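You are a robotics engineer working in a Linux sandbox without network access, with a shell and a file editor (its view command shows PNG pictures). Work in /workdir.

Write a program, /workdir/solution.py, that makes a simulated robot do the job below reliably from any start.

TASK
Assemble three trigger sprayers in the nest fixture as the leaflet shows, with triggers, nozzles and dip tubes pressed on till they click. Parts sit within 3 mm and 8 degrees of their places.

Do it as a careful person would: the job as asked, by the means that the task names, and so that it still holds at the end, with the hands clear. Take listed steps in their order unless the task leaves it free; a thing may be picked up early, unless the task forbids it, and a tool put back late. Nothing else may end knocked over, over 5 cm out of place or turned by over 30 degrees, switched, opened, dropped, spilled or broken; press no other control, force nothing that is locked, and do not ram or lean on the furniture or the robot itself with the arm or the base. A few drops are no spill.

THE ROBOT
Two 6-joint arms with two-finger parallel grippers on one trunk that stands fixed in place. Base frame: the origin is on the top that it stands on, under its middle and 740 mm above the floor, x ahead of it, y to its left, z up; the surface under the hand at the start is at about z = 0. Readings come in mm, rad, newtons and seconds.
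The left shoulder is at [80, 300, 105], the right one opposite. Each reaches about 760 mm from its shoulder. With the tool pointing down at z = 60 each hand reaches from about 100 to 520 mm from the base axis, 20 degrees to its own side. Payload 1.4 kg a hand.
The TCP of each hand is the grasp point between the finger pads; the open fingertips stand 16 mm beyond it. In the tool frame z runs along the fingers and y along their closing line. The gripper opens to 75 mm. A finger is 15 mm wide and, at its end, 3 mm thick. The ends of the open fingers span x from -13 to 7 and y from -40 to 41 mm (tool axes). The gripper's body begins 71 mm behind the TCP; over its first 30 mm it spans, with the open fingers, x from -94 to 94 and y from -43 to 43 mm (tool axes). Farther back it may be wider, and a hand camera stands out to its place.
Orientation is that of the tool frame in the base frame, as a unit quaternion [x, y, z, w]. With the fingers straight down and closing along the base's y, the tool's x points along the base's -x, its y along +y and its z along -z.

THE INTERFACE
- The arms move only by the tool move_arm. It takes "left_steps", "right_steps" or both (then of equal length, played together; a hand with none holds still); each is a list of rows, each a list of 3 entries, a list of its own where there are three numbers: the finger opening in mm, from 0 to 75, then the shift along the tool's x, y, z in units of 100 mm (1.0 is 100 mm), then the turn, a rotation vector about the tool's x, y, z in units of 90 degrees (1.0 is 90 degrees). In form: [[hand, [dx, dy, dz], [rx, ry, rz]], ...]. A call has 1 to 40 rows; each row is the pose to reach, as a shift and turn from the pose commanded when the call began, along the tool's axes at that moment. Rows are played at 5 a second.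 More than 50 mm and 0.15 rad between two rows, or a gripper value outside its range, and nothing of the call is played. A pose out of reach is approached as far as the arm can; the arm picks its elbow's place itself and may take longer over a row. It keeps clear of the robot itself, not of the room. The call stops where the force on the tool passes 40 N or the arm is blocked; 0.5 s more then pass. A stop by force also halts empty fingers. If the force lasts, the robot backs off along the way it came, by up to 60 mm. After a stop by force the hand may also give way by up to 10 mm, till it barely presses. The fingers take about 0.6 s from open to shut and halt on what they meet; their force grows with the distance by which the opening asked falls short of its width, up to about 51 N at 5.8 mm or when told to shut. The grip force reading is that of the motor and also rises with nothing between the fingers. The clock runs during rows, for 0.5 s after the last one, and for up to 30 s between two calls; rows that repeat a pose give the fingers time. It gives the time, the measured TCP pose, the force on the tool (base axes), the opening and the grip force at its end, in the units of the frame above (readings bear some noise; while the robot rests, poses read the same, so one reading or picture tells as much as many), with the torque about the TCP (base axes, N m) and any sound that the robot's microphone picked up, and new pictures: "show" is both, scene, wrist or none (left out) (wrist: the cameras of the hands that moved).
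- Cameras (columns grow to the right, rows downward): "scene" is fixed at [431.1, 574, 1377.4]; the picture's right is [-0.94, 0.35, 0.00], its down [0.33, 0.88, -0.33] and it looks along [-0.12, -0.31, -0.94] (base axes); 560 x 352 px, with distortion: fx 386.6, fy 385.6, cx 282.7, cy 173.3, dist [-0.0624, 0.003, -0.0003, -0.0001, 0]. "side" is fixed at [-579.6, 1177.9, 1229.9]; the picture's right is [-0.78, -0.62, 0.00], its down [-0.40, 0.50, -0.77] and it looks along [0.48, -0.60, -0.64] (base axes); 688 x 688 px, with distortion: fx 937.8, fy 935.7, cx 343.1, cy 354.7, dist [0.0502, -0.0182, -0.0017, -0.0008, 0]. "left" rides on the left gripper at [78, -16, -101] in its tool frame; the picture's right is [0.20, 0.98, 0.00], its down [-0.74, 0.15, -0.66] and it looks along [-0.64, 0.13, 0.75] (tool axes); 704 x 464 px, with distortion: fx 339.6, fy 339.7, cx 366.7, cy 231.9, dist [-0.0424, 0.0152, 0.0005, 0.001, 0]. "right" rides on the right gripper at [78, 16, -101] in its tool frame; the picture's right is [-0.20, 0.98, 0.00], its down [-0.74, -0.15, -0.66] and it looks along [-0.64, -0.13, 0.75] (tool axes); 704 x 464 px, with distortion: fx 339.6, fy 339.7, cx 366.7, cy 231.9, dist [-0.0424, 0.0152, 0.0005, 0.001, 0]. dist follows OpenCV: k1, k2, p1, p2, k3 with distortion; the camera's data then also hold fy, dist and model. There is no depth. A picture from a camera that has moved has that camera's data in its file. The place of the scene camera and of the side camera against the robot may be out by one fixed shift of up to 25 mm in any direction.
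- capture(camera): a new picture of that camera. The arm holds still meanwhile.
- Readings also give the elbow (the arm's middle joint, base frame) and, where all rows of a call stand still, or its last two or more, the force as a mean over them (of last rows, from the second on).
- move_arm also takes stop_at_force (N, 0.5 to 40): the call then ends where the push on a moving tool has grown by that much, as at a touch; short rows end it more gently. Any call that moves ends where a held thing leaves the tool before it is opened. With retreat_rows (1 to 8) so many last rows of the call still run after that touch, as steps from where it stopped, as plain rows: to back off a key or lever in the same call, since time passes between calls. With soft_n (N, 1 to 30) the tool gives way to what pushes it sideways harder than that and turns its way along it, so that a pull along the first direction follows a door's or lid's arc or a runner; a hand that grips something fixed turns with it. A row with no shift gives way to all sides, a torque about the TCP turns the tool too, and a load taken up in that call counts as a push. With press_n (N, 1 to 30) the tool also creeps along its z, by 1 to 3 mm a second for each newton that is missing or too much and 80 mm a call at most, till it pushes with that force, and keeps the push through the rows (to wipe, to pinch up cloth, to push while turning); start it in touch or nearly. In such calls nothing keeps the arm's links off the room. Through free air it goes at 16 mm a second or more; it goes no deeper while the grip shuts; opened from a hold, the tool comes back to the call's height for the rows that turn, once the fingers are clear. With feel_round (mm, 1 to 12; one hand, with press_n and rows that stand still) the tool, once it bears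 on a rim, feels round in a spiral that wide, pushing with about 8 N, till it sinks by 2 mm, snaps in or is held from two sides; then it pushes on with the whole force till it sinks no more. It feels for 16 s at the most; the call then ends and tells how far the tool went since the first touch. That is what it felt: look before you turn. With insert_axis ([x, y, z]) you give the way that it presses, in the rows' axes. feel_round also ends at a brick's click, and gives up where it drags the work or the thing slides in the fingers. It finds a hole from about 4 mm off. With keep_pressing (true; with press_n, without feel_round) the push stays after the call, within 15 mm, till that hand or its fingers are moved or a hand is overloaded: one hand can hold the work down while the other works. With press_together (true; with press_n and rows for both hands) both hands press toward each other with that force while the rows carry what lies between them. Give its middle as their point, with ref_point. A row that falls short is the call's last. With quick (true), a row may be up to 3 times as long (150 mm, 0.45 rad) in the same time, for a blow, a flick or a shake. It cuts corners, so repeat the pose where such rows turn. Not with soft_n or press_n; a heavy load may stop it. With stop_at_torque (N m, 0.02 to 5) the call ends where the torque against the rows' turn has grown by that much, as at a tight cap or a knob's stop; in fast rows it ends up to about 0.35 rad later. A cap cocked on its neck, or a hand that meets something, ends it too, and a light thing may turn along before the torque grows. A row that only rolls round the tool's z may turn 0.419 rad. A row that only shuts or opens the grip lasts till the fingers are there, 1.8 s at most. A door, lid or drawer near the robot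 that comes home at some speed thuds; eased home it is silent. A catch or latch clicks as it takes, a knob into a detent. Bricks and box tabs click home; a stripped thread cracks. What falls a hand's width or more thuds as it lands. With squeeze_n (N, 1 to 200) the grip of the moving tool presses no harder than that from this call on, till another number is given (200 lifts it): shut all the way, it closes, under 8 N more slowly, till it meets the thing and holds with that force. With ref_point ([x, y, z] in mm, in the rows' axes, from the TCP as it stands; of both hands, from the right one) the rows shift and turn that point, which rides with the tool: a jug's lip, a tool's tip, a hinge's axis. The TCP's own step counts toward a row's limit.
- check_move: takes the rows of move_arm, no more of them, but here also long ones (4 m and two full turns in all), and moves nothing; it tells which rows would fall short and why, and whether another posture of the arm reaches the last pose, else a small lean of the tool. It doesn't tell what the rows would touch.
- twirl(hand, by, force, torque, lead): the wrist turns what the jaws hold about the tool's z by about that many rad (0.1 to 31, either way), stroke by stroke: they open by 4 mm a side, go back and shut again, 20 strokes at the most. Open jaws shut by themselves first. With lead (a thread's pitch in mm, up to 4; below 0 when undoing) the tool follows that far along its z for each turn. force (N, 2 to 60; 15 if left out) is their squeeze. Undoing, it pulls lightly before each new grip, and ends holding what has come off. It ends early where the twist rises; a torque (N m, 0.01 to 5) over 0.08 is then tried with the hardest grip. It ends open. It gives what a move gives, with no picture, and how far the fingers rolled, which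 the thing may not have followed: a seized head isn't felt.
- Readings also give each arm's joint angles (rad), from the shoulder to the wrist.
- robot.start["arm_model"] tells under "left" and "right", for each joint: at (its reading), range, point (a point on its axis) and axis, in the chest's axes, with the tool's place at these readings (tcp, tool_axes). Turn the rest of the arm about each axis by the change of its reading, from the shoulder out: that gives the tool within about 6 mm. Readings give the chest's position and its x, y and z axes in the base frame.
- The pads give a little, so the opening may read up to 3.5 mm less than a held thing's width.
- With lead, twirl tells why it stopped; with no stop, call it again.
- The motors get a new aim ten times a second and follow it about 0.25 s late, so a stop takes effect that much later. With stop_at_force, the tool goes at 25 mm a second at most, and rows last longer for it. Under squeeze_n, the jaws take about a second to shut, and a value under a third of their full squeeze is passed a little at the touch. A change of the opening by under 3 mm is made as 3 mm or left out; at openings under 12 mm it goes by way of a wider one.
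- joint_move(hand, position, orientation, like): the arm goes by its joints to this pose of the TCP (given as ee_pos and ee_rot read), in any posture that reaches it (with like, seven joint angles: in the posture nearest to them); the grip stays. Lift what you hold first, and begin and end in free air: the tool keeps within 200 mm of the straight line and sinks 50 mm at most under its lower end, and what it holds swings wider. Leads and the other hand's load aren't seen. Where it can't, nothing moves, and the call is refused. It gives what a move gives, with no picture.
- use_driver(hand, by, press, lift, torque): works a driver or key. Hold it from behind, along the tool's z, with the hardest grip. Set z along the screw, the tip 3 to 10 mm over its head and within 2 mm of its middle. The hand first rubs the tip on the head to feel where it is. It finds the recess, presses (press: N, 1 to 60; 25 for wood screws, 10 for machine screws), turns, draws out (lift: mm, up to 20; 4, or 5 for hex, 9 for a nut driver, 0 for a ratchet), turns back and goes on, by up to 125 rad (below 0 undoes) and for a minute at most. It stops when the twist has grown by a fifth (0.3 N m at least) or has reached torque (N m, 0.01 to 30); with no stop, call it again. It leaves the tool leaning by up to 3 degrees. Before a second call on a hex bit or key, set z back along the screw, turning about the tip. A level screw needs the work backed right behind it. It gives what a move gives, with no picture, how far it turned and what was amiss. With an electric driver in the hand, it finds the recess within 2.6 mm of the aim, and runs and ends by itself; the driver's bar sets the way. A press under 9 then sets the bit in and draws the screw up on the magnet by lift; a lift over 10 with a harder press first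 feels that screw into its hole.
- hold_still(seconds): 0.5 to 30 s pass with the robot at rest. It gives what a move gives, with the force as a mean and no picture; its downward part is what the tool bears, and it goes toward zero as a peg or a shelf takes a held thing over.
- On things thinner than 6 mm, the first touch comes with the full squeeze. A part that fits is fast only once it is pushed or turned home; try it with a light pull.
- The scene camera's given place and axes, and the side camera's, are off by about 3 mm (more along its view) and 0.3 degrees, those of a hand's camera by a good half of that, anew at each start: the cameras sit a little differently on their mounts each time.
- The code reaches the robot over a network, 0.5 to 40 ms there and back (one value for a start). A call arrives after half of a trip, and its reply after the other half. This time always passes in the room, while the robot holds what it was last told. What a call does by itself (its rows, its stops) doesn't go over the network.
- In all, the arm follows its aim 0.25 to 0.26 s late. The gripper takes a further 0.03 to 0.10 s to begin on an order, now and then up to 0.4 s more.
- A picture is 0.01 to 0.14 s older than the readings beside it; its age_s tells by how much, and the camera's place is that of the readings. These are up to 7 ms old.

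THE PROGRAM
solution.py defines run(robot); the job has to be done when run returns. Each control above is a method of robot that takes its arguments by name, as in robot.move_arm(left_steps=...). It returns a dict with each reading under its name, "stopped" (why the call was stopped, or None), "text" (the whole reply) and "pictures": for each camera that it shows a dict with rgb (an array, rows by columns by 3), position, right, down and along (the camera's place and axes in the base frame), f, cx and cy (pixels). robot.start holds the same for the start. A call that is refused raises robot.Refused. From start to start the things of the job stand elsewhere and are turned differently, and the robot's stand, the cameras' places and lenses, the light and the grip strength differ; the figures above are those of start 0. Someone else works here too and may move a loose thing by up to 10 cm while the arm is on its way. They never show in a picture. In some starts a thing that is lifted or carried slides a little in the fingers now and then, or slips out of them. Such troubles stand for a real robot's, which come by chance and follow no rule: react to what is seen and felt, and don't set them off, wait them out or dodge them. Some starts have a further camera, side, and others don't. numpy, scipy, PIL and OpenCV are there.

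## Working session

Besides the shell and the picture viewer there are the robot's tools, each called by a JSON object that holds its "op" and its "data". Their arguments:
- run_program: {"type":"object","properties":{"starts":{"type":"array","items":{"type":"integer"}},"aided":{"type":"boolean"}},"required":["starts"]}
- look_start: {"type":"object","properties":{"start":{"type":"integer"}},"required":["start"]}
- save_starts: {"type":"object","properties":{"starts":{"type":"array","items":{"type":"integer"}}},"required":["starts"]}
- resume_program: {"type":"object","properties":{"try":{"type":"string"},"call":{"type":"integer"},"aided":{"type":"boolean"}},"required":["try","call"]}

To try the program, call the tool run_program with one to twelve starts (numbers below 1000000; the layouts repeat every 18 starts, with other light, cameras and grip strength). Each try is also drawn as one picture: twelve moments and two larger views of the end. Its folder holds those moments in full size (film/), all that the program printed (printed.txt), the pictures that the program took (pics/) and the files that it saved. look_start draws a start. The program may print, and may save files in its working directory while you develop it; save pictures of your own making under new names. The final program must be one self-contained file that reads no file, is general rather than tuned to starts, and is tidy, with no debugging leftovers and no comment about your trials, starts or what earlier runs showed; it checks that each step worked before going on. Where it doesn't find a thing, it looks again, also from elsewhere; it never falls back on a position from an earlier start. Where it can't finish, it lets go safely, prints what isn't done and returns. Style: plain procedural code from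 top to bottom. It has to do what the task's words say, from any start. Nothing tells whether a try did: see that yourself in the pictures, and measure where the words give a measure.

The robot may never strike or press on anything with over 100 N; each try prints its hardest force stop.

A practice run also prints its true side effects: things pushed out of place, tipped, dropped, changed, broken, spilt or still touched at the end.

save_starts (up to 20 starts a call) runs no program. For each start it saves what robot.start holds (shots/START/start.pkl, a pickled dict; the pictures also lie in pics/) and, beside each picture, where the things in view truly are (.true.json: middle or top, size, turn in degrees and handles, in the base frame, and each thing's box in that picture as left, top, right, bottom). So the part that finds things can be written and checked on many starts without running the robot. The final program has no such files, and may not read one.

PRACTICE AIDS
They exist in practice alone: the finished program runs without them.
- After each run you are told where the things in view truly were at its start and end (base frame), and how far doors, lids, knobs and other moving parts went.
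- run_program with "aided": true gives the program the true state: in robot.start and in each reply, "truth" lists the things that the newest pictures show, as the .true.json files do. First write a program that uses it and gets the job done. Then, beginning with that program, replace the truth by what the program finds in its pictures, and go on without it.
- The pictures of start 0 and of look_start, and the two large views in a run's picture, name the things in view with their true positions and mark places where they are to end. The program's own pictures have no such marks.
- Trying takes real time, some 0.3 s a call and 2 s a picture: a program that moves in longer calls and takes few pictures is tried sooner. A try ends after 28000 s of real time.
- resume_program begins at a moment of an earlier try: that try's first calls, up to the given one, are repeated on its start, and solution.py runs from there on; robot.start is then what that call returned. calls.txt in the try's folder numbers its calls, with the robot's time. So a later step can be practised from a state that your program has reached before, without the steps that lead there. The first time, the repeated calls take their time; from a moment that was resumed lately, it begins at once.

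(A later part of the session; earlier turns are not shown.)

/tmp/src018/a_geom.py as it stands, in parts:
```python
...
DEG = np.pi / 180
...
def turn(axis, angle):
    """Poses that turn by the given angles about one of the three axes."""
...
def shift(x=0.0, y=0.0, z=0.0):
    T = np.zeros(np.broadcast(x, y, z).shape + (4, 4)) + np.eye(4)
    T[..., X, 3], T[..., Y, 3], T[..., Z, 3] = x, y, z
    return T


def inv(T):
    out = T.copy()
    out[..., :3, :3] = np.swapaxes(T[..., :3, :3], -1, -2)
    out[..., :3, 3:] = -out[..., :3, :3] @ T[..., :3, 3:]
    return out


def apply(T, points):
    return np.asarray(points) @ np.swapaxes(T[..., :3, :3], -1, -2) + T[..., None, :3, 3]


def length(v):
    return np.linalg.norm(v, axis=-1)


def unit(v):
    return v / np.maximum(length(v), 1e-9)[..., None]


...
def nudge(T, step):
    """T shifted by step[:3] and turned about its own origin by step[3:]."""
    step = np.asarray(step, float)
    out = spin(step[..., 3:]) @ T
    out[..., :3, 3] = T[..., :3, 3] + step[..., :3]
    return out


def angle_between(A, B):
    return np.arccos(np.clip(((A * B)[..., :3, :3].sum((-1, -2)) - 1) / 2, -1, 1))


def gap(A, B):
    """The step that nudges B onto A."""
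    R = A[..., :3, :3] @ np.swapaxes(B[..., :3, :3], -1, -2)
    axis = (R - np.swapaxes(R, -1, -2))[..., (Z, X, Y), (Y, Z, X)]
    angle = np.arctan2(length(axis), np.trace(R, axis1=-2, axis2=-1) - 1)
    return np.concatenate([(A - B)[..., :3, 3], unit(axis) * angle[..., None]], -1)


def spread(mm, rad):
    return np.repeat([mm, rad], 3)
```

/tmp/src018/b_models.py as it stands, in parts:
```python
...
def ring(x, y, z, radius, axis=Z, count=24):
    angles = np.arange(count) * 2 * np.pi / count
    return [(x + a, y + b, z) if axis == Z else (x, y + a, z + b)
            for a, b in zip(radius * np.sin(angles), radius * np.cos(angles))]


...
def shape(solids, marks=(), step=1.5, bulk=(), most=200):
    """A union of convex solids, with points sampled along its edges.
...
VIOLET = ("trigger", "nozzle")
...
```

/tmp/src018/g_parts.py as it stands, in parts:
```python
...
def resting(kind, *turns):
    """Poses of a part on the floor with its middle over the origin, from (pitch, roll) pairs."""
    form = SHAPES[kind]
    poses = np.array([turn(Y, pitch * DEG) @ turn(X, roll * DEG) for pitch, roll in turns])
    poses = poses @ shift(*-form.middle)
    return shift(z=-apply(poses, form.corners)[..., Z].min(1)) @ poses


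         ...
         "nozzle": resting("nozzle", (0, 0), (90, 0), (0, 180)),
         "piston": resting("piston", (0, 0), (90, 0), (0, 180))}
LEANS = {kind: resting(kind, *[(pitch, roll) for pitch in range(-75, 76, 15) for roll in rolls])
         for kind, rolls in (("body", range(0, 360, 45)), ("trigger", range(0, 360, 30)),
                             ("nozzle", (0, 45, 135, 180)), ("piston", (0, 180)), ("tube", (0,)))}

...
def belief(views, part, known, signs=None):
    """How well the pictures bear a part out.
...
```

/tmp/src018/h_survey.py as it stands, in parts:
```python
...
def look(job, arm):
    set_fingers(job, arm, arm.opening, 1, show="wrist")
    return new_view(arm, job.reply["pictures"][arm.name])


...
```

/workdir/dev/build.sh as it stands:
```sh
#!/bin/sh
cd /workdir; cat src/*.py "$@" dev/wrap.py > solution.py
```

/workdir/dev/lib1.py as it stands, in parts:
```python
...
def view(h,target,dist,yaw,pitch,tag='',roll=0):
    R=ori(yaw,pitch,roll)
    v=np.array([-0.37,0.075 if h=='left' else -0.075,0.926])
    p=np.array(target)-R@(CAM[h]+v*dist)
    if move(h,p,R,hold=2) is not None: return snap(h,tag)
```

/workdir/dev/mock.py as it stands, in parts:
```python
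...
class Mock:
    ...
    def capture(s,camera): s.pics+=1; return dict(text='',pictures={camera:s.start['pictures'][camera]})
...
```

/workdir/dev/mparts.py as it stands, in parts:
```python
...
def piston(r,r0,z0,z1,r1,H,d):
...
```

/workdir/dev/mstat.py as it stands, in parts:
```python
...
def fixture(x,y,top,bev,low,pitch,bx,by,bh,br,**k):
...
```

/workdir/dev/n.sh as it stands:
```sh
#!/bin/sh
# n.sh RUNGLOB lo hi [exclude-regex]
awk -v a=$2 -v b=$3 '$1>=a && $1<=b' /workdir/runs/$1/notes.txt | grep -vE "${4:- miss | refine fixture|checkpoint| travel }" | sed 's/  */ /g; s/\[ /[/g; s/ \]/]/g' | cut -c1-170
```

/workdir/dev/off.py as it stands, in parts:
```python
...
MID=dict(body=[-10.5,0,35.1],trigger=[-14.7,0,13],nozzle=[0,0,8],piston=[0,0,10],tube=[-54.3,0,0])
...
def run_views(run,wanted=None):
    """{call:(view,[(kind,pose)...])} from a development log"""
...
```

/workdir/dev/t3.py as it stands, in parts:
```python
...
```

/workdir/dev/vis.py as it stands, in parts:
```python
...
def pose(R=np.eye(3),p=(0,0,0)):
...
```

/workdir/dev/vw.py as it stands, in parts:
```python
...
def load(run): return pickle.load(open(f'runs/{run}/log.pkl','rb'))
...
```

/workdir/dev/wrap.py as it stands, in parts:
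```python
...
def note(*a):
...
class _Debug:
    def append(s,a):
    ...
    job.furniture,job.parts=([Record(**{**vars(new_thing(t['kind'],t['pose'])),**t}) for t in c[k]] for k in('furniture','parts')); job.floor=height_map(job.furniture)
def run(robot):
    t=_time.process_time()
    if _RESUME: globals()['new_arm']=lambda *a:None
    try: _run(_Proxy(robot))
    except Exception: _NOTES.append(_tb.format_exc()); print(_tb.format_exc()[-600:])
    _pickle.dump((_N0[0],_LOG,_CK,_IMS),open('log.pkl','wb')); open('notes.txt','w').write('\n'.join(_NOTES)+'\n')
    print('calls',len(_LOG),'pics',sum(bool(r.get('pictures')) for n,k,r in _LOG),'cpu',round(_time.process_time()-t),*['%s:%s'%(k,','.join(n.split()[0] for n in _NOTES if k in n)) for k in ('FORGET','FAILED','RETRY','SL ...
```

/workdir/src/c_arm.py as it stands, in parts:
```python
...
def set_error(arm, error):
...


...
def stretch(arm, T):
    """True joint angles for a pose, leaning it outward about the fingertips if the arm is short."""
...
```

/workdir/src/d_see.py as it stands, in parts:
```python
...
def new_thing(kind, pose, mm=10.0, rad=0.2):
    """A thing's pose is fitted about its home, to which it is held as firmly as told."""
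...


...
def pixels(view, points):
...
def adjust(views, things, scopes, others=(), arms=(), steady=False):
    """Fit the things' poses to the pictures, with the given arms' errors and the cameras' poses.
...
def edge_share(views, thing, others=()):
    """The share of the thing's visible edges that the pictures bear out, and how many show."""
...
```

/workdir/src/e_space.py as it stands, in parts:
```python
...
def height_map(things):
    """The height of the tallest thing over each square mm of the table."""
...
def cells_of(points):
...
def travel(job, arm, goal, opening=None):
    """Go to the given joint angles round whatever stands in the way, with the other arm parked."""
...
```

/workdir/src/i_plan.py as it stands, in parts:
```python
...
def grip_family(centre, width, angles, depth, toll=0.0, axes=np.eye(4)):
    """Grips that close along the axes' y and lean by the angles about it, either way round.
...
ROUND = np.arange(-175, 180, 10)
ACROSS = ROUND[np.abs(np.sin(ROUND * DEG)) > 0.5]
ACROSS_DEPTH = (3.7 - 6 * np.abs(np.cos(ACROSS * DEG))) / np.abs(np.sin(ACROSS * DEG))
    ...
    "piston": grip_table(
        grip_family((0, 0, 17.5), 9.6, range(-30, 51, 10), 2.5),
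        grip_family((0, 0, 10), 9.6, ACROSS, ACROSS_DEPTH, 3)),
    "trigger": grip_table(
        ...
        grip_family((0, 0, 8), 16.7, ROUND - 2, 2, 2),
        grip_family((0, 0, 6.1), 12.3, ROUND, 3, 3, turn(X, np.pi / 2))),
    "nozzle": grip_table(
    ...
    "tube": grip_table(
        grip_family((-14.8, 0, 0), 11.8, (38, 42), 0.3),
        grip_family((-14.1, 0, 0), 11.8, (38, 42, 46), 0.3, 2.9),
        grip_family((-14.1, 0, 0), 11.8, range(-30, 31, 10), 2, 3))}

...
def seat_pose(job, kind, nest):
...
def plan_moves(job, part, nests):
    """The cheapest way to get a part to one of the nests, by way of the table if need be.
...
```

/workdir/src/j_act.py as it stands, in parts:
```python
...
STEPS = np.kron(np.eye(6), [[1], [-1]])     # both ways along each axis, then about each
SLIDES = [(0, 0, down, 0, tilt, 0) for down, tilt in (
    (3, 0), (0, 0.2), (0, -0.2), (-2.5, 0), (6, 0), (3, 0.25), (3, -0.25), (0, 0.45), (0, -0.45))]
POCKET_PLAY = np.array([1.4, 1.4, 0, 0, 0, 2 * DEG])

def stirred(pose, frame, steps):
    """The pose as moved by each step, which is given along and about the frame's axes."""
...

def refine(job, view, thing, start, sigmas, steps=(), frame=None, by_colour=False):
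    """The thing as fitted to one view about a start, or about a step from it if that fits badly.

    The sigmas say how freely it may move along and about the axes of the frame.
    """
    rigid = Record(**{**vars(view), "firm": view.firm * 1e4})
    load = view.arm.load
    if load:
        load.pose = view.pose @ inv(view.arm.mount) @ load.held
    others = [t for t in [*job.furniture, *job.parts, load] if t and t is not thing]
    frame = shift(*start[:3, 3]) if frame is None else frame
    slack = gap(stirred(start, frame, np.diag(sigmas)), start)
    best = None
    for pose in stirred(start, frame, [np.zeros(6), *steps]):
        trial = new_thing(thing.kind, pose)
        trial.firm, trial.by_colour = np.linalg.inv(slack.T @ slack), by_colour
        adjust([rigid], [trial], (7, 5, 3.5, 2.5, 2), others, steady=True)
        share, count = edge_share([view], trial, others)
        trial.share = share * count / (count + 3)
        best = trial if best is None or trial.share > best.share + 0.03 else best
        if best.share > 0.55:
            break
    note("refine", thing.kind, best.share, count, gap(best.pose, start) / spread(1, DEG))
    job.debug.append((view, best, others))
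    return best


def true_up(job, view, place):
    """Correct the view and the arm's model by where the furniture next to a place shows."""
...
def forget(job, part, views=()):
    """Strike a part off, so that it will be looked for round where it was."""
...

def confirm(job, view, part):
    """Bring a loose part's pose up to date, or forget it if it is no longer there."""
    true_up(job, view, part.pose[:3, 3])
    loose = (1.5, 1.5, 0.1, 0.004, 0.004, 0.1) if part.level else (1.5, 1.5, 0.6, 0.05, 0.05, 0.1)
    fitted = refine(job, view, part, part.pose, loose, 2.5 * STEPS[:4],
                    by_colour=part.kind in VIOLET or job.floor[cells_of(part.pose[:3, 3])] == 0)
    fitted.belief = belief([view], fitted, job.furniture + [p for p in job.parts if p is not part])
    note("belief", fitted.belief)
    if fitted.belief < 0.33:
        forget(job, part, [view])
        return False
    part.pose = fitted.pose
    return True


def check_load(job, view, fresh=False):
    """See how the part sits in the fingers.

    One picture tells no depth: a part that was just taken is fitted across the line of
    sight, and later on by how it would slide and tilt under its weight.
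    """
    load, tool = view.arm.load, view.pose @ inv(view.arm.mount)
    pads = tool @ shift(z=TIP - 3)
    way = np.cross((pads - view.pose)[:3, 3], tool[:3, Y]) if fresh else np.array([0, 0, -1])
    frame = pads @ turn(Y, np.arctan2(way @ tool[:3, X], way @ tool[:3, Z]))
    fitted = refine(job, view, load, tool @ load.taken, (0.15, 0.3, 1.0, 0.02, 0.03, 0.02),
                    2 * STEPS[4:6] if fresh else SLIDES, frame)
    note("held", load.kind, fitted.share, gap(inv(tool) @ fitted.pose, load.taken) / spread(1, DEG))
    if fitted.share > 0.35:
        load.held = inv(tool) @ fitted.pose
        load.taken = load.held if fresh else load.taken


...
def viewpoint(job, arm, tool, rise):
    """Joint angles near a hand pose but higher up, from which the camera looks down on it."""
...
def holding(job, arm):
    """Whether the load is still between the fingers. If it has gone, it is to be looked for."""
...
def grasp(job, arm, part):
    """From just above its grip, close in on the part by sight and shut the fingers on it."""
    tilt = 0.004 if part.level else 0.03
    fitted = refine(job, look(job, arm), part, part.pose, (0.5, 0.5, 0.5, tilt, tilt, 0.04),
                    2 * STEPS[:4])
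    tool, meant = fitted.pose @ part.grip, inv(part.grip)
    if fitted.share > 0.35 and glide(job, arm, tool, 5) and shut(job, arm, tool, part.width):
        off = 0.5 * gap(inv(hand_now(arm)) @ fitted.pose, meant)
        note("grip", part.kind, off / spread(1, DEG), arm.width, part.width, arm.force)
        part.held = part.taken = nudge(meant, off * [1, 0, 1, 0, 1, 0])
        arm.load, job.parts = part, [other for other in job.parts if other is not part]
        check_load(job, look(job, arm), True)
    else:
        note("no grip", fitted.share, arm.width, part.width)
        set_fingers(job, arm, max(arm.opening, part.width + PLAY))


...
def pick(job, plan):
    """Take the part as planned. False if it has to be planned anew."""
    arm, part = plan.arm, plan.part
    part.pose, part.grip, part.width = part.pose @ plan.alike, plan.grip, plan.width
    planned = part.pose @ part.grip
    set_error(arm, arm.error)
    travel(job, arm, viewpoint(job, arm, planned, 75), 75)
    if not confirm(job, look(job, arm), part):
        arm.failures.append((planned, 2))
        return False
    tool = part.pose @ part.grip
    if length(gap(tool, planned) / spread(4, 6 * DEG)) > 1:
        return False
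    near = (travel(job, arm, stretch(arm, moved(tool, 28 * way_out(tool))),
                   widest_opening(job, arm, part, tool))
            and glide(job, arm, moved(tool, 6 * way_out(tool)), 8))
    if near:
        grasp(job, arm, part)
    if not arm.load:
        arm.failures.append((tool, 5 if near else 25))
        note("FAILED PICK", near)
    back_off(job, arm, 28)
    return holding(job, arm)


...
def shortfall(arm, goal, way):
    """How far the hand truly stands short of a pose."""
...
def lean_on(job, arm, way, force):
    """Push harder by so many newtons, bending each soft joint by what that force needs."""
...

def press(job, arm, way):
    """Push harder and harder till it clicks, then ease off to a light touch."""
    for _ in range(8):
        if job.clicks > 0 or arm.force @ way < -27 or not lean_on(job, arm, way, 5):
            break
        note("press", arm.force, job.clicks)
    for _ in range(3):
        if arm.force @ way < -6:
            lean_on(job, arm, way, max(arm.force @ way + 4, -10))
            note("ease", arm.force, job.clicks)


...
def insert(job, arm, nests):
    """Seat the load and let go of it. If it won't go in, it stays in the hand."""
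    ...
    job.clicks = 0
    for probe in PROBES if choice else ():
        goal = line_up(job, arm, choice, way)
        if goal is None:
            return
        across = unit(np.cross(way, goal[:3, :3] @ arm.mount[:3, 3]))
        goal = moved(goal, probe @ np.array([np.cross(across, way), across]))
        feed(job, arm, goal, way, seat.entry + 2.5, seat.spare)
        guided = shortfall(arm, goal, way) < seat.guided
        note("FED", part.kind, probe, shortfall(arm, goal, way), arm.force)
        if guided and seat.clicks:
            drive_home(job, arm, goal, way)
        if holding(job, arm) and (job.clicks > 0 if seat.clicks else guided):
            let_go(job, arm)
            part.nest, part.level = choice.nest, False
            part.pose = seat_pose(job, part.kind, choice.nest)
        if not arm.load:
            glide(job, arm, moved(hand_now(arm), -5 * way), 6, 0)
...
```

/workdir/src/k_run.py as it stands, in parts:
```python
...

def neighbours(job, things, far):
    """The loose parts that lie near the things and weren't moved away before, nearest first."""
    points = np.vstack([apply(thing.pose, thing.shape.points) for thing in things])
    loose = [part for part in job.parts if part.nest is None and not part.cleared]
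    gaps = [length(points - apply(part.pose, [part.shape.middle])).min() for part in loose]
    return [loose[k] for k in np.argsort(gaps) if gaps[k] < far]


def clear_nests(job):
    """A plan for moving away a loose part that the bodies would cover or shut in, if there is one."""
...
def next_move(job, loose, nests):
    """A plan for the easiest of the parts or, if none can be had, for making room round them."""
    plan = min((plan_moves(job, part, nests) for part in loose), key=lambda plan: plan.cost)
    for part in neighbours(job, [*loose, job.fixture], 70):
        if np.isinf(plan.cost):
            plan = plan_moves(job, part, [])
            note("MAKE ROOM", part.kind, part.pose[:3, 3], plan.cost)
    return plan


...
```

```bash
cd /workdir && sed -n 120,200p dev/off.py; cat > dev/ck.py <<'EOF'
"""load a checkpoint as a job"""
import sys; sys.path.insert(0,'/workdir/dev')
from off import *
import zlib
def ckjob(run,call):
    n0,L,CK,IMS=pickle.load(open('/workdir/runs/%s/log.pkl'%run,'rb'))
    k=max(c for c in CK if c<=call); c=pickle.loads(zlib.decompress(CK[k]))
    job=Record(arms=[Record(**{**a,'sample':Record(**a['sample'])}) for a in c['arms']],table=c['table'],debug=[],clues=[],clicks=0)
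    job.furniture,job.parts=([Record(**{**vars(new_thing(t['kind'],t['pose'])),**t}) for t in c[k]] for k in('furniture','parts')); job.floor=height_map(job.furniture)
    job.fixture=[t for t in job.furniture if t.kind=='fixture'][0]
    return job
EOF
cat > /tmp/a.py <<'EOF'
import sys; sys.path.insert(0,'/workdir/dev')
from ck import *
for call in (43,144,446):
    job=ckjob('020_start20',call)
    print(job.fixture.pose[:3,3])
    for p in job.parts:
        if p.kind=='trigger' and p.pose[0,3]>450 and p.pose[1,3]>0:
            print(p.pose)
            plan=plan_moves(job,p,[]); print(plan.cost,plan.arm.name, (p.pose@plan.grip))
            bodies = height_map([new_thing("body", seat_pose(job, "body", nest)) for nest in range(3)])
            later = Record(**{**vars(job), "floor": np.maximum(job.floor, bodies)})
            print(plan_moves(later,p,[]).cost)
            print([ (q.kind,q.pose[:3,3].round()) for q in neighbours(job,[job.fixture],110)])
EOF
OMP_NUM_THREADS=1 python3 /tmp/a.py; dev/n.sh 020_start20 40 144 ' miss | refine |checkpoint| travel | in | REPLY None .\Wstops|candidate|racked| held | belief| press | ease | result | grip ' | head -30
```

```text
[426.77 199.9    0.01]
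[[ -0.31  -0.93   0.21 488.82]
 [  0.77  -0.38  -0.51 131.07]
 [  0.55  -0.     0.83   4.61]
 [  0.     0.     0.     1.  ]]
inf left [[ -0.3   -0.93   0.22 487.48]
 [  0.74  -0.38  -0.55 134.39]
 [  0.6   -0.     0.8    0.4 ]
 [  0.     0.     0.     1.  ]]
inf
[('trigger', array([489., 131.,   5.])), ('piston', array([496.,  35.,   0.])), ('tube', array([339., 387.,  21.]))]
[426.77 199.9    0.01]
[[ -0.31  -0.93   0.21 488.82]
 [  0.77  -0.38  -0.51 131.07]
 [  0.55  -0.     0.83   4.61]
 [  0.     0.     0.     1.  ]]
inf left [[ -0.3   -0.93   0.22 487.48]
 [  0.74  -0.38  -0.55 134.39]
 [  0.6   -0.     0.8    0.4 ]
 [  0.     0.     0.     1.  ]]
inf
[('trigger', array([489., 131.,   5.])), ('piston', array([496.,  35.,   0.])), ('tube', array([339., 387.,  21.]))]
[426.77 199.9    0.01]
[[ -0.31  -0.93   0.21 488.82]
 [  0.77  -0.38  -0.51 131.07]
 [  0.55  -0.     0.83   4.61]
 [  0.     0.     0.     1.  ]]
inf left [[ -0.3   -0.93   0.22 487.48]
 [  0.74  -0.38  -0.55 134.39]
 [  0.6   -0.     0.8    0.4 ]
 [  0.     0.     0.     1.  ]]
inf
[('trigger', array([489., 131.,   5.])), ('tube', array([339., 387.,  21.]))]
43 stock ['stand', 'leaflet', 'parts tray', 'fixture', 'rack', 'body tray'] [0, 0, 0, 0, 0]
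43 PLAN body [172.8 515.2 -0.] left 0.21 False
66 FED body (0, 0) -0.23 [-0.4 -0.2 0.2]
71 body 0.65 0.68 0.20
71 PLAN body [226.9 291.2 0.] left 12.75 False
93 FED body (0, 0) 0.07 [0.3 -0.3 1.2]
98 body 0.65 0.67 0.28
98 PLAN body [300.6 602.7 0.1] left 14.16 True
117 PLAN body [260.7 229.7 0.] left 2.82 False
139 FED body (0, 0) 0.17 [-2. 1. 0.4]
144 body 0.64 0.69 0.32
144 PLAN piston [466. -106.7 0.] left 1.45 False
```

View /workdir/runs/020_start20/film.png

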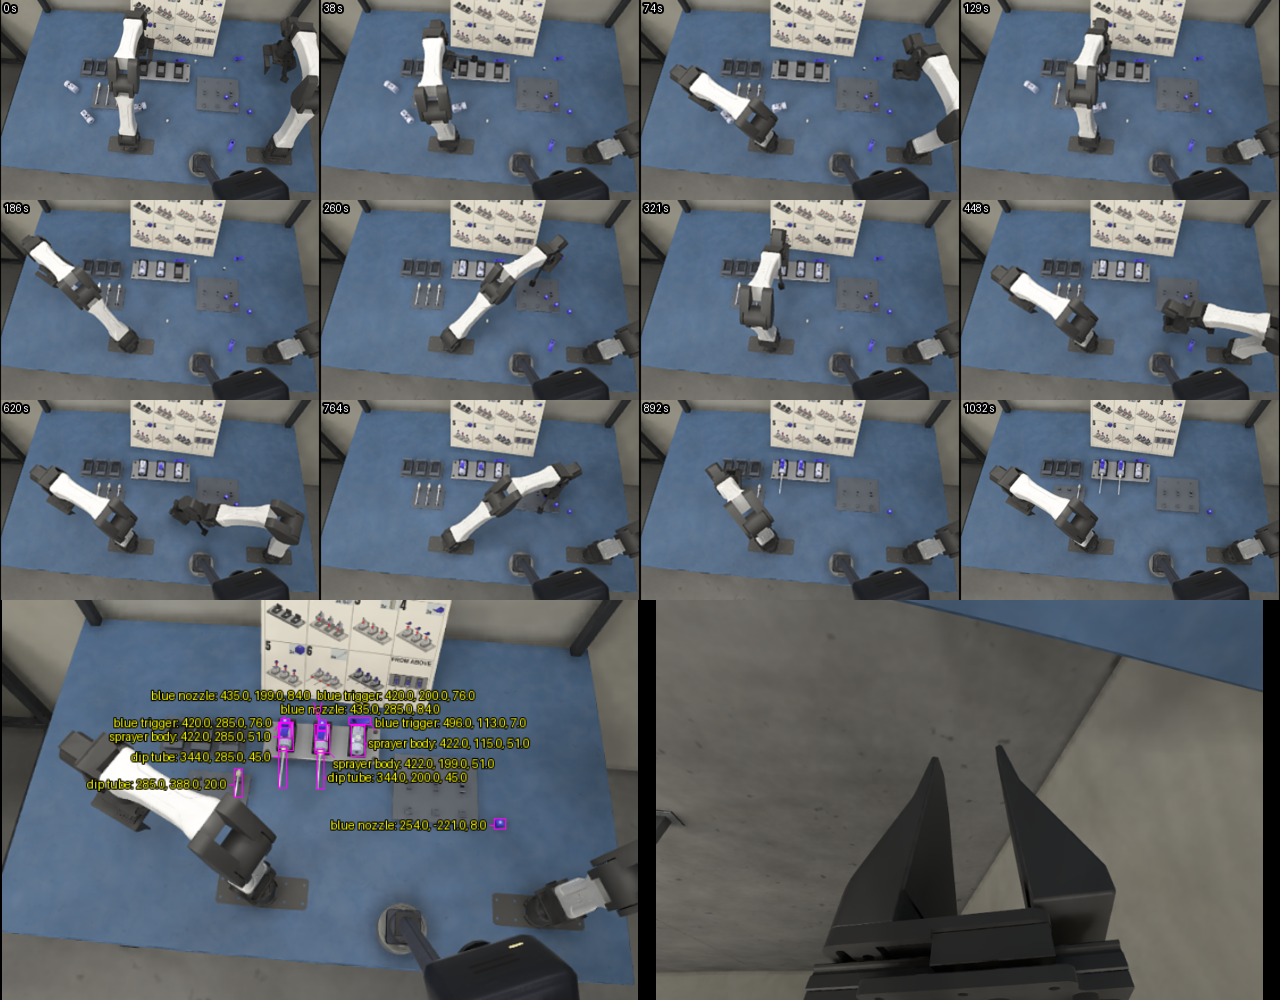

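```bash
cd /workdir && cat > /tmp/a.py <<'EOF'
import glob,re,sys
for run in sorted(glob.glob('runs/'+sys.argv[1])):
    cur=None
    for l in open(run+'/notes.txt'):
        w=l.split()
        if len(w)<2: continue
        if w[1]=='FED':
            if cur: print(cur)
            cur=('%s %s '%(run[-3:],w[0])+re.sub(r' +',' ',' '.join(w[3:]))+' :') if w[2]==sys.argv[2] else None
        elif cur:
            if w[1] in('press','ease'):
                f=[float(x) for x in re.findall(r'-?\d+\.?\d*',l.split('[')[1])]
                cur+=' %s%.0f'%('e' if w[1]=='ease' else '',-f[0] if sys.argv[2]=='tube' else f[2])
            elif 'heard' in l: cur+=' '+l.split('heard:')[1].strip(" ']\n").upper()
            elif w[1] in('REGRIP','RETRY','STOP'): cur+=' '+w[1]
            elif w[1]=='result': cur+=' -> '+re.sub(r' +',' ',' '.join(w[3:]))
            elif w[1]=='PLAN': print(cur); cur=None
    if cur: print(cur)
EOF
cp /tmp/a.py dev/fed.py; python3 dev/fed.py '020*' tube; python3 dev/fed.py '020*' trigger
```

```text
t20 521 (0, 0) 0.86 [-1.9 0.5 0.3] : 4 6 14 16 SNAP 19 e12 POP e5 REGRIP SNAP -> 0.69 [-1.3 -0. -0.1 -0.2 0.7 0.9]
t20 557 (0, 0) 0.99 [-2.1 0.9 -0.6] : 4 8 12 14 20 25 STOP REGRIP 4 7 9 18 21 22 STOP REGRIP 4 8 12 16 19 21 STOP RETRY
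t20 621 (0, 0) 6.94 [-2.5 0.5 0.3] : RETRY
t20 630 (0, 0) 1.11 [-5.2 0.5 2.7] : 4 8 11 15 SNAP 18 e13 e4 -> 0.77 [-0.7 -0. -0.1 -0.2 0.7 0.4]
t22 874 (0, 0) 0.90 [ 0.7 -0.3 1.1] : 5 7 13 14 SNAP 17 e11 e7 e5 -> 0.70 [-0.8 0.1 -0.1 0.1 0.8 0.6]
t22 925 (0, 0) 1.09 [-2. 1.6 -1.5] : 4 8 12 SNAP 15 e5 -> 0.67 [-0.5 -0.1 -0.1 0.1 0.7 1. ]
t22 973 (0, 0) 1.21 [-1.5 1.3 1.4] : 6 10 14 SNAP 17 e8 e4 -> 0.73 [-0.4 0.1 -0.1 0. 0.6 0.9]
t23 596 (0, 0) 0.23 [-2.6 0.6 -0.7] : 6 8 11 13 SNAP 19 e9 e10 e2 -> 0.74 [-0.4 0. -0.1 0.1 0.4 0.8]
t23 628 (0, 0) 0.33 [-1.7 0. -0.6] : 3 6 11 18 SNAP 20 e14 POP e4 REGRIP 3 7 7 12 16 20 STOP e-3 REGRIP 3 3 7 13 20 22 STOP e-3 RETRY
t23 691 (0, 0) 1.57 [-2. -0.6 -0.8] : 5 9 11 13 SNAP 19 e9 POP e6 e4 REGRIP SNAP -> 0.75 [-1. 0.1 -0.1 -0.1 0.5 0.9]
t23 780 (0, 0) 0.70 [-2.1 0. 0.2] : 5 9 11 SNAP 14 e5 -> 0.73 [-0.6 0. -0.1 -0.2 1. 0.2]
t26 540 (0, 0) 4.73 [-8.6 -0.3 8.7] : RETRY
t26 549 (0, 0) 0.57 [-2.7 1.7 1.1] : 4 7 14 15 SNAP 19 e11 e8 e4 -> 0.73 [-0.3 0. -0.1 0. 0.5 0.9]
t26 600 (0, 0) 0.45 [-4.4 1.5 3. ] : 6 9 14 SNAP 18 e9 e5 -> 0.74 [-0.5 0.1 -0.1 -0.1 0.7 0.2]
t26 649 (0, 0) 1.60 [-5.2 0. 7.7] : 9 10 15 SNAP 17 e11 e5 -> 0.77 [-0.4 0. -0.1 -0.1 0.5 0.7]
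t27 649 (0, 0) -0.54 [-1.8 0.5 0.1] : 4 9 13 17 22 STOP e-2 REGRIP
t27 707 (0, 0) 0.45 [-2.5 0. -0.7] : 4 7 12 SNAP 17 e5 -> 0.68 [-0.3 0.1 -0.2 -0. 0.5 0.7]
t27 747 (0, 0) 0.12 [-4.5 1.6 1.9] : 7 7 12 SNAP 16 e6 -> 0.75 [-0.7 -0.1 -0.1 0. 0.4 0.8]
t34 671 (0, 0) 5.45 [-10.5 1.6 9.7] : RETRY
t34 680 (0, 0) 6.30 [-6.6 -0.6 9.7] : RETRY
t34 689 (1.4, 0) 0.92 [-1.9 0.7 0.4] : 5 8 13 15 21 STOP e-3 REGRIP 1 5 9 12 18 23 STOP REGRIP 4 10 10 14 20 STOP e-3 RETRY
t34 763 (0, 0) 2.00 [-2.2 -3.7 -0.8] : 4 8 13 SNAP 17 e7 e4 -> 0.79 [-0.4 -0.1 -0.1 0.1 0.5 -0.5]
t34 794 (0, 0) 0.86 [-4.3 1.6 1.3] : 5 10 12 18 21 24 STOP REGRIP
t34 834 (0, 0) 0.81 [-2.8 1.8 -0.2] : 6 7 14 15 SNAP 16 e10 e5 -> 0.76 [-0.3 0. -0.1 -0. 0.5 0.7]
t34 876 (0, 0) 5.01 [-8.7 -0.1 7.2] : RETRY
t34 885 (0, 0) 1.55 [-2.1 -0.4 -1.2] : 3 9 12 15 SNAP 16 e8 e10 e2 -> 0.76 [-0.1 0. -0.1 0. 0.5 0.8]
t20 344 (0, 0) 0.92 [-0.5 0.4 1. ] : 5 13 SNAP 15 e9 e-0 -> 0.75 [-0.1 -0. -0. 0.1 -1. -1.1]
t20 435 (0, 0) 1.69 [-1.1 1.1 3. ] : 10 16 16 SNAP 22 e13 e3 -> 0.56 [ 0. 0.3 -0.2 -0.2 0.3 -0.1]
t22 538 (0, 0) 2.57 [0.1 0.7 6.6] : 9 SNAP 18 e4 -> 0.71 [-0.2 0.9 -0.2 0.4 -0.8 0.8]
t22 586 (0, 0) 0.18 [ 0.5 -0.7 5.3] : 12 15 22 26 28 e22 e9 e7 REGRIP 9 10 19 23 27 29 e23 e9 e6 REGRIP 10 12 19 24 26 30 e24 e15 e2 RETRY
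t22 677 (0, 0) 1.08 [ 2.5 -1.2 4.6] : 10 9 SNAP 16 e6 -> 0.72 [-0.1 0.5 0. -0.3 -0.8 -0.1]
t22 752 (0, 0) 1.42 [ 3.4 -1. 3.6] : 5 12 SNAP 14 e1 -> 0.70 [-0.2 0.7 -0.1 0.1 -0.8 0.1]
t23 370 (0, 0) 1.22 [0.8 0.2 0.9] : 8 11 SNAP 18 e4 -> 0.58 [-0.2 0.5 0. 0.3 -0.9 0.5]
t23 422 (0, 0) 0.90 [ 2.7 -1.3 5.3] : 8 13 SNAP 18 e3 -> 0.59 [-0.2 0.5 -0.3 0.7 -0.6 0.2]
t23 474 (0, 0) 1.03 [2.9 0.5 1.2] : 7 11 13 SNAP 21 e12 e2 -> 0.70 [-0.1 0.5 -0. -0.5 -1.1 0.2]
t26 320 (0, 0) 1.28 [0.8 0.6 3.2] : 10 SNAP 14 e2 -> 0.79 [-0.1 0.2 0.6 0. -0.4 0.2]
t26 352 (0, 0) 1.11 [ 2.9 -1. 4.2] : 9 11 SNAP 18 e10 e-1 -> 0.78 [-0.2 0.3 0.2 -0.1 -1. 0.7]
t26 407 (0, 0) 1.45 [ 2.6 -2.2 4.4] : 6 14 SNAP 14 e8 e1 -> 0.67 [-0.2 0.5 0.1 0.1 -0.8 1.1]
t27 372 (0, 0) 0.65 [ 3. -0.3 1.3] : 6 12 SNAP 14 e4 -> 0.78 [-0.2 0.6 0.2 0.1 -0.9 0.6]
t27 428 (0, 0) 1.53 [ 2.8 -0.5 1.2] : 9 12 SNAP 16 e2 -> 0.76 [-0.2 0.6 0.1 0.3 -0.9 -0.2]
t27 503 (0, 0) 1.42 [ 3.5 -1.3 3.1] : 5 12 14 SNAP 19 e11 e-1 -> 0.78 [-0.1 0.3 -0.1 -0.1 -0.5 0.4]
t34 410 (0, 0) 0.91 [2.5 0.2 3.7] : 6 9 SNAP 14 e5 -> 0.71 [-0.2 0.5 0.1 -0.2 -0.9 1.5]
t34 464 (0, 0) 1.58 [ 2.7 -1.1 3.8] : 8 11 SNAP 14 e3 -> 0.72 [-0.2 0.5 0. -0.2 -0.9 0.2]
t34 518 (0, 0) 0.68 [-0.4 0.5 1.8] : 6 12 SNAP 15 e5 -> 0.72 [-0.2 0.7 0.4 -1.5 -0. 2. ]
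```

```bash
cd /workdir && python3 - <<'EOF'
import re
def sub(f,a,b,n=1):
    s=open(f).read(); assert s.count(a)>=1,(f,a); 
    if n==1: assert s.count(a)==1,(f,a,s.count(a))
    open(f,'w').write(s.replace(a,b))
J='src/j_act.py'; I='src/i_plan.py'; G='src/g_parts.py'; K='src/k_run.py'
sub(J,'''SLIDES = [(0, 0, down, 0, tilt, 0) for down, tilt in (
    (3, 0), (0, 0.2), (0, -0.2), (-2.5, 0), (6, 0), (3, 0.25), (3, -0.25), (0, 0.45), (0, -0.45))]
''','''SLIDES = np.outer([3, -2.5, 6], STEPS[4])
OVER = shift(z=20) @ turn(X, np.pi)         # turns a piston end for end
''')
sub(J,'''def refine(job, view, thing, start, sigmas, steps=(), frame=None, by_colour=False):
    """The thing as fitted to one view about a start, or about a step from it if that fits badly.

    The sigmas say how freely it may move along and about the axes of the frame.
    """
    rigid = Record(**{**vars(view), "firm": view.firm * 1e4})
    load = view.arm.load
    if load:
        load.pose = view.pose @ inv(view.arm.mount) @ load.held
''','''def refine(job, views, thing, start, sigmas, steps=(), frame=None, by_colour=False):
    """The thing as fitted about a start, or about a step from it if that fits badly.

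    The sigmas say how freely it may move along and about the axes of the frame.
    """
    rigid = [Record(**{**vars(view), "firm": view.firm * 1e4}) for view in views]
    load = views[0].arm.load
    if load:
        load.pose = views[0].pose @ inv(views[0].arm.mount) @ load.held
''')
sub(J,'''    best = None
    for pose in stirred(start, frame, [np.zeros(6), *steps]):
        trial = new_thing(thing.kind, pose)
        trial.firm, trial.by_colour = np.linalg.inv(slack.T @ slack), by_colour
        adjust([rigid], [trial], (7, 5, 3.5, 2.5, 2), others, steady=True)
        share, count = edge_share([view], trial, others)
        trial.share = share * count / (count + 3)
        best = trial if best is None or trial.share > best.share + 0.03 else best
''','''    best = Record(share=-1)
    for step in [np.zeros(6), *steps]:
        trial = new_thing(thing.kind, stirred(start, frame, step))
        trial.firm, trial.by_colour = np.linalg.inv(slack.T @ slack), by_colour
        adjust(rigid, [trial], (7, 5, 3.5, 2.5, 2), others, steady=True)
        share, count = edge_share(views, trial, others)
        trial.share = share * count / (count + 3)
        if trial.share > best.share + 0.03 + 0.025 * length(step):
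            best = trial
''')
sub(J,'job.debug.append((view, best, others))','job.debug.append((views[-1], best, others))')
sub(J,'refine(job, view, ','refine(job, [view], ',9)
sub(J,'refine(job, look(job, arm), ','refine(job, [look(job, arm)], ')
sub(J,'''def confirm(job, view, part):
    """Bring a loose part's pose up to date, or forget it if it is no longer there."""
    true_up(job, view, part.pose[:3, 3])
    loose = (1.5, 1.5, 0.1, 0.004, 0.004, 0.1) if part.level else (1.5, 1.5, 0.6, 0.05, 0.05, 0.1)
    fitted = refine(job, [view], part, part.pose, loose, 2.5 * STEPS[:4],
                    by_colour=part.kind in VIOLET or job.floor[cells_of(part.pose[:3, 3])] == 0)
    fitted.belief = belief([view], fitted, job.furniture + [p for p in job.parts if p is not part])
    note("belief", fitted.belief)
    if fitted.belief < 0.33:
        forget(job, part, [view])
        return False
    part.pose = fitted.pose
    return True
''','''def wrong_way_round(view, piston):
    """Whether the piston's near end lacks the dark dot that it should have, or the reverse."""
    facing = unit((inv(piston.pose) @ view.pose)[:3, 3] - piston.shape.middle)[Z]
    middles = np.mgrid[-3:3.1:0.5, -3:3.1:0.5, 0:1].reshape(3, -1, 1).transpose(1, 2, 0)
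    grey = view.rgb.astype(np.float32).mean(2)
    dot, rim = (cv2.remap(grey, pixels(view, apply(piston.pose, middles + ring(
        0, 0, 20 * (facing > 0), radius, count=12))).astype(np.float32), None, cv2.INTER_LINEAR)
                for radius in (0.8, 3.1))
    darkest = (dot.mean(1) / (np.percentile(rim, 10, axis=1) + 1)).min()
    note("dot", facing, darkest)
    return darkest > 0.85 if facing > 0.4 else darkest < 0.75 and facing < -0.3


def confirm(job, views, part):
    """Bring a loose part's pose up to date, or forget it if it is no longer there."""
    loose = (1.5, 1.5, 0.1, 0.004, 0.004, 0.1) if part.level else (2, 2, 3, 0.08, 0.08, 0.1)
    steps = 2.5 * STEPS[:4] if part.level else 3.5 * STEPS[5::-1]
    fitted = refine(job, views, part, part.pose, loose, steps,
                    by_colour=part.kind in VIOLET or job.floor[cells_of(part.pose[:3, 3])] == 0)
    fitted.belief = belief(views, fitted, job.furniture + [p for p in job.parts if p is not part])
    note("belief", fitted.belief)
    if fitted.belief < 0.33:
        forget(job, part, views)
        return False
    part.pose = fitted.pose
    if part.kind == "piston" and wrong_way_round(views[-1], part):
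        note("FLIPPED")
        part.pose = part.pose @ OVER
    return True
''')
sub(J,"(0.15, 0.3, 1.0, 0.02, 0.03, 0.02),","(0.15, 0.3, 1.0, 0.015, 0.02, 0.015),")
sub(J,'''    set_error(arm, arm.error)
    travel(job, arm, viewpoint(job, arm, planned, 75), 75)
    if not confirm(job, look(job, arm), part):
''','''    set_error(arm, arm.error)
    views = []
    for swivel in (0,) if part.level else (-arm.side * np.sign(stretch(arm, planned)[5]), 0):
        travel(job, arm, viewpoint(job, arm, nudge(planned, swivel * STEPS[10]), 75), 75)
        views.append(look(job, arm))
        true_up(job, views[-1], part.pose[:3, 3])
    if not confirm(job, views, part):
''')
sub(J,'''    if length(gap(tool, planned) / spread(4, 6 * DEG)) > 1:
        return False
''','''    if np.hypot(length(gap(tool, planned)[:3]) / 4, angle_between(tool, planned) / 0.1) > 1:
        return False
''')
sub(J,'''    """Push harder and harder till it clicks, then ease off to a light touch."""
    for _ in range(8):
        if job.clicks > 0 or arm.force @ way < -27 or not lean_on(job, arm, way, 5):
            break
        note("press", arm.force, job.clicks)
    for _ in range(3):
        if arm.force @ way < -6:
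            lean_on(job, arm, way, max(arm.force @ way + 4, -10))
            note("ease", arm.force, job.clicks)
''','''    """Push harder and harder, then ease off to a light touch. It gives whether it clicked."""
    for _ in range(8):
        if job.clicks > 0 or arm.force @ way < -27 or not lean_on(job, arm, way, 5):
            break
        note("press", arm.force, job.clicks)
    clicked = job.clicks > 0
    for _ in range(3):
        if arm.force @ way < -6 and not job.reply["stopped"]:
            lean_on(job, arm, way, max(arm.force @ way + 4, -10))
            note("ease", arm.force, job.clicks)
    return clicked
''')
sub(J,'''    press(job, arm, way)
    for _ in range(2):
        if job.clicks > 0 or not holding(job, arm):
            return
        note("REGRIP", shortfall(arm, goal, way))
''','''    stays = press(job, arm, way) or part.kind != "tube"
    if stays and job.clicks < 1 and holding(job, arm):
        note("REGRIP", shortfall(arm, goal, way))
''')
sub(J,'''        guided = shortfall(arm, goal, way) < seat.guided
        note("FED"''','''        if seat.guided < shortfall(arm, goal, way) < seat.guided + 2:
            note("WEDGED", shortfall(arm, goal, way))
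            lean_on(job, arm, way, 5)
        guided = shortfall(arm, goal, way) < seat.guided
        note("FED"''')
sub(J,'''            forget(job, part, [view])
''','''            forget(job, part, [view])
        elif part.kind == "piston" and wrong_way_round(view, fitted):
            note("UPSIDE DOWN")
            part.nest, part.pose = None, part.pose @ OVER
''')
sub(I,'''        grip_family((0, 0, 17.5), 9.6, range(-30, 51, 10), 2.5),
        grip_family((0, 0, 10), 9.6, ACROSS, ACROSS_DEPTH, 3)),''','''        grip_family((0, 0, 17.5), 9.6, range(-30, 41, 10), 2.5),
        grip_family((0, 0, 17.5), 9.6, [50], 2.5, 3),
        grip_family((0, 0, 2.5), 9.6, range(150, 231, 20), 2.5, 3),
        grip_family((0, 0, 10), 9.6, ACROSS, ACROSS_DEPTH, 3),
        grip_family((0, 0, 10), 20, [0], 2.5, 6, turn(X, np.pi / 2))),''')
sub(I,'''        grip_family((0, 0, 6.1), 12.3, ROUND, 3, 3, turn(X, np.pi / 2))),''','''        grip_family((0, 0, 6.1), 12.3, ROUND, 3, 3, turn(X, np.pi / 2)),
        grip_family((-16, 0, 10.2), 16.7, ROUND[::2], 3, 7),
        grip_family((-30, 0, 16.5), 16.7, ROUND[::2], 1, 12),
        grip_family((-13, 0, 12), 52, range(-60, 61, 15), 4.5, 9,
                    turn(Y, 33.5 * DEG) @ turn(Z, np.pi / 2))),''')
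sub(I,'''        grip_family((-14.8, 0, 0), 11.8, (38, 42), 0.3),
        grip_family((-14.1, 0, 0), 11.8, (38, 42, 46), 0.3, 2.9),
        grip_family((-14.1, 0, 0), 11.8, range(-30, 31, 10), 2, 3))}''','''        grip_family((-15.8, 0, 0), 11.8, (38, 42), 0.3),
        grip_family((-14.1, 0, 0), 11.8, range(-30, 31, 10), 2, 3),
        grip_family((-42, 0, 0), 4, range(-30, 31, 15), 2, 12))}''')
sub(G,'''"piston": resting("piston", (0, 0), (90, 0), (0, 180))}''','''"piston": resting("piston", (0, 0), (90, 0))}''')
sub(G,'''("piston", (0, 180)),''','''("piston", (0,)),''')
EOF
grep -n "^def plan_moves" -A6 src/i_plan.py | head -3; python3 - <<'EOF'
import pickle
n0,L,CK,IMS=pickle.load(open('/workdir/runs/020_start26/log.pkl','rb'))
for n,k,r in L[::-1]:
    if r.get('truth'): 
        for t in r['truth']: print({k:v for k,v in t.items() if k not in('box','size')})
        break
print(L[-1][2].keys())
EOF
```

```text
158:def plan_moves(job, part, nests):
159-    """The cheapest way to get a part to one of the nests, by way of the table if need be.
160-
{'name': 'sprayer body', 'centre': [372.0, 100.0, 51.0], 'yaw': -90.0, 'tilt': 1, 'foot_top_z': [16.0, 86.0]}
{'name': 'pump piston', 'centre': [367.0, 100.0, 61.0], 'yaw': -30.0, 'tilt': 179, 'foot_top_z': [51.0, 71.0]}
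{'name': 'sprayer body', 'centre': [372.0, 14.0, 51.0], 'yaw': -90.0, 'tilt': 1, 'foot_top_z': [16.0, 86.0]}
{'name': 'pump piston', 'centre': [368.0, 15.0, 61.0], 'yaw': 118.0, 'tilt': 1, 'foot_top_z': [51.0, 71.0]}
{'name': 'sprayer body', 'centre': [372.0, 185.0, 51.0], 'yaw': -90.0, 'tilt': 1, 'foot_top_z': [16.0, 86.0]}
{'name': 'pump piston', 'centre': [367.0, 184.0, 61.0], 'yaw': 153.0, 'tilt': 1, 'foot_top_z': [51.0, 71.0]}
{'name': 'blue trigger', 'centre': [370.0, 14.0, 76.0], 'yaw': -89.0, 'tilt': 1, 'foot_top_z': [63.0, 89.0]}
{'name': 'blue nozzle', 'centre': [385.0, 100.0, 84.0], 'yaw': -90.0, 'tilt': 1, 'foot_top_z': [76.0, 92.0]}
{'name': 'dip tube', 'centre': [294.0, 185.0, 45.0], 'yaw': -90.0, 'tilt': 91, 'foot_top_z': [37.0, 53.0]}
{'name': 'blue trigger', 'centre': [370.0, 185.0, 76.0], 'yaw': -90.0, 'tilt': 1, 'foot_top_z': [63.0, 89.0]}
{'name': 'blue nozzle', 'centre': [385.0, 14.0, 84.0], 'yaw': -180.0, 'tilt': 1, 'foot_top_z': [76.0, 92.0]}
{'name': 'dip tube', 'centre': [294.0, 14.0, 45.0], 'yaw': -90.0, 'tilt': 91, 'foot_top_z': [37.0, 53.0]}
{'name': 'blue trigger', 'centre': [370.0, 100.0, 76.0], 'yaw': -90.0, 'tilt': 1, 'foot_top_z': [63.0, 89.0]}
{'name': 'blue nozzle', 'centre': [385.0, 185.0, 84.0], 'yaw': 180.0, 'tilt': 1, 'foot_top_z': [76.0, 92.0]}
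{'name': 'dip tube', 'centre': [294.0, 100.0, 45.0], 'yaw': -90.0, 'tilt': 91, 'foot_top_z': [37.0, 53.0]}
dict_keys(['stopped', 'text', 't', 'left_ee_pos', 'left_ee_rot', 'left_wrist_force', 'left_ft_torque', 'left_width', 'left_finger_force', 'left_joint angles', 'left_elbow', 'right_ee_pos', 'right_ee_rot', 'right_wrist_force', 'right_ft_torque', 'right_width', 'right_finger_force', 'right_joint angles', 'right_elbow', "left joints allow a turn about the tool's z of", 'chest position', 'chest axes', 'truth', 'pictures'])
```

```bash
cd /workdir && cat > dev/sub.py <<'EOF'
def sub(f,a,b,n=1):
    import glob
    f=glob.glob('/workdir/src/%s_*.py'%f)[0] if len(f)==1 else f
    s=open(f).read(); assert s.count(a)>=1,(f,a)
    if n==1: assert s.count(a)==1,(f,a,s.count(a))
    open(f,'w').write(s.replace(a,b))
EOF
python3 - <<'EOF'
import sys; sys.path.insert(0,'/workdir/dev')
from sub import sub
sub('i','''(-13, 0, 12), 52, range(-60, 61, 15), 4.5, 9,''','''(-14.3, 0, 12.9), 52, (-10, 0, 10), 4.5, 9,''')
sub('k','''    plan = min((plan_moves(job, part, nests) for part in loose), key=lambda plan: plan.cost)
''','''    plan = min((plan_moves(job, part, nests) for part in loose),
               key=lambda plan: plan.cost - 100 * on_fixture(job, plan.part))
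''')
sub('k','''def neighbours(''','''def on_fixture(job, part):
    x, y, _ = apply(inv(job.fixture.pose) @ part.pose, [part.shape.middle])[0]
    return abs(x) < 50 and abs(y) < 120


def neighbours(''')
sub('dev/wrap.py','''    _pickle.dump((_N0[0]''','''    try: print(_verdict(robot))
    except Exception: print(_tb.format_exc()[-300:])
    _pickle.dump((_N0[0]''')
sub('dev/wrap.py','''def run(robot):''','''def _verdict(robot):
    dots=[n.split()[-1] for a,n in zip(_NOTES,_NOTES[1:]) if ' result piston' in a and ' dot ' in n]
    if not robot.start.get('truth'): return 'seated dots %s'%dots
    T=robot.capture(camera='scene')['truth']; B=[t for t in T if 'body' in t['name']]; bad=[]
    P={}
    for n,k,r in _LOG:
        for t in r.get('truth') or []:
            if t['name']!='leaflet' and t['centre'][2]>42:
                for i,b in enumerate(B):
                    if abs(t['centre'][1]-b['centre'][1])<25 and -95<t['centre'][0]-b['centre'][0]<30: P[t['name'].split()[-1],i]=t
    for t in T:
        for i,b in enumerate(B):
            if t['name']!='leaflet' and abs(t['centre'][1]-b['centre'][1])<25 and -95<t['centre'][0]-b['centre'][0]<30 and t['centre'][2]>30: P[t['name'].split()[-1],i]=t
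    for i,b in enumerate(B):
        x=round((b['centre'][0]-21.5)/50)*50+21.5
        for k,dx,z,tilt in(('body',0,51,0),('piston',-4.5,61,0),('trigger',-1.5,76,0),('nozzle',13.5,84,0),('tube',-78,45,90)):
            t=P.get((k,i))
            if not t or length(np.array(t['centre'])-[x+dx,b['centre'][1],z])>2.3 or abs(t['tilt']-tilt)>4 or k!='piston' and abs((t['yaw']+90+45)%(90 if k=='nozzle' else 360)-45)>5: bad.append((k,t and (t['centre'],t['tilt'],t['yaw'])))
    return 'VERDICT %s %s'%('OK' if len(B)==3 and not bad else ('BAD',len(B),bad),dots)
def run(robot):''')
sub('dev/wrap.py',"'BODY OFF',","'BODY OFF','FLIPPED','UPSIDE','WEDGED','REGRIP',")
EOF
cat > /tmp/a.py <<'EOF'
import sys; sys.path.insert(0,'/workdir/dev')
from ck import *
import off
for call in (43,):
    job=ckjob('020_start20',call)
    for p in job.parts:
        if p.kind=='trigger' and p.pose[0,3]>450 and p.pose[1,3]>0:
            plan=plan_moves(job,p,[]); print(plan.cost,plan.arm.name,plan.width, (p.pose@plan.grip))
    print(clear_nests(job).part.kind)
R=[]
for run in sorted(glob.glob('/workdir/runs/020_*')):
    n0,L,CK,IMS=pickle.load(open(run+'/log.pkl','rb'))
    N=[l.split() for l in open(run+'/notes.txt')]; calls={int(l[0]) for l in N if l[1:2]==['belief'] or l[1:3]==['result','piston']}&{m[0] for m in IMS if m[1]=='piston'}
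    V,_=run_views(os.path.basename(run),calls)
    for c,(v,TT) in V.items():
        tp=[p for k,p in TT if k=='piston'][0]; m=apply(tp,[MID['piston']])[0]
        T=[t for t in L[c-1-n0][2]['truth'] if 'piston' in t['name'] and length(np.array(t['centre'])-m)<4]
        if not T: continue
        off.note=lambda *a:R.append((T[0]['tilt'],m[2]>40,a[1],a[2]))
        wrong_way_round(v,new_thing('piston',tp))
R=np.array(R); print('up  ',np.sort(R[(R[:,0]<20)&(R[:,1]==0),3])); print('seat',np.sort(R[(R[:,0]<20)&(R[:,1]==1),3])); print('down',np.sort(R[R[:,0]>160,3])); print('side',R[abs(R[:,0]-90)<20][:,2:].tolist()); print(np.abs(R[abs(R[:,0]-90)>20,2]).min())
EOF
OMP_NUM_THREADS=1 python3 /tmp/a.py; OMP_NUM_THREADS=1 python3 dev/t6.py 'range(0,10)'
```

```text
20.346401599522487 left 16.7 [[ -0.38   0.93   0.01 495.82]
 [  0.93   0.38  -0.02 113.78]
 [ -0.03   0.    -1.    16.77]
 [  0.     0.     0.     1.  ]]
s0 bod L0 L4 l13(14>15) R0 t6 | pis L2 R3 R9 t1 | tri L8 r26(6>6) L8 r35(-36>-36) L10 t4 | noz L2 L2 L3 t1 | tub L10 L11 L12 t0 | 
s1 bod L0 l15(14>15) L2 MISSING t4 | pis L2 R2 L2 t2 | tri L13 r19(13>13) L7 r21(13>13) L8 t4 | noz R2 L3 MISSING t0 | tub l23(9>12) L5 l25(10>12) L5 l25(0>2) L5 t2 | 
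s3 bod L1 L1 L3 t2 | pis L2 L2 R2 t2 | tri L7 L10 L16 t1 | noz L2 R4 L17 t1 | tub L12 l25(0>2) L4 l26(0>2) L5 t2 | 
s5 bod l17(17>35) L2 l25(-25>-24) L0 l39(42/-27>50) L0 t10 | pis L1 L2 L2 t1 | tri L7 l18(26>-6) L5 l20(23>23) L5 t3 | noz L3 L3 L8 t1 | tub L10 L11 L11 t0 | 
s6 bod L1 L4 l15(15>15) L2 t5 | pis L2 L2 L2 t1 | tri L5 r15(13>13) L3 r22(-16>-16) L4 t3 | noz L2 L2 L4 t1 | tub L10 L11 L11 t0 | 
s11 bod ASIDE(nozzle@356,98) L1 l14(4>4) L1 l14(4>4) L1 t5 | pis L1 L2 L8 t1 | tri L6 r18(6>6) L5 r21(-3>-3) L7 t2 | noz L2 L2 L2 t1 | tub L10 L11 L11 t0 | 
s12 bod L1 L1 l13(4>4) R0 t3 | pis L2 R2 R2 t1 | tri R17 l20(6>6) L7 r25(-3>-3) L8 t3 | noz L2 L2 R2 t1 | tub L11 L22 L22 t0 | 
s13 bod R4 L6 l16(-24>-24) L0 t4 | pis L2 L2 R3 t1 | tri r20(3>3) L7 l21(-3>-3) L7 l22(-3>-3) L8 t4 | noz L2 R3 L4 t1 | tub L10 L13 L22 t0 | 
s14 bod L0 L1 l13(14>15) R0 t4 | pis L2 R2 R7 t1 | tri L8 L11 L14 t0 | noz L2 L3 L11 t1 | tub L10 L12 L13 t0 | 
s17 bod L0 L1 l14(-2>24) R1 t3 | pis R2 L2 r18(-20>-20) L2 t1 | tri L15 r21(6>6) L8 l23(-6>-6) L10 t3 | noz L2 L2 R5 t1 | tub L10 L13 L22 t0 | Traceback (most recent call last):
  File "/tmp/a.py", line 9, in <module>
    print(clear_nests(job).part.kind)
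          ^^^^^^^^^^^^^^^^^^^^^
AttributeError: 'NoneType' object has no attribute 'part'
```

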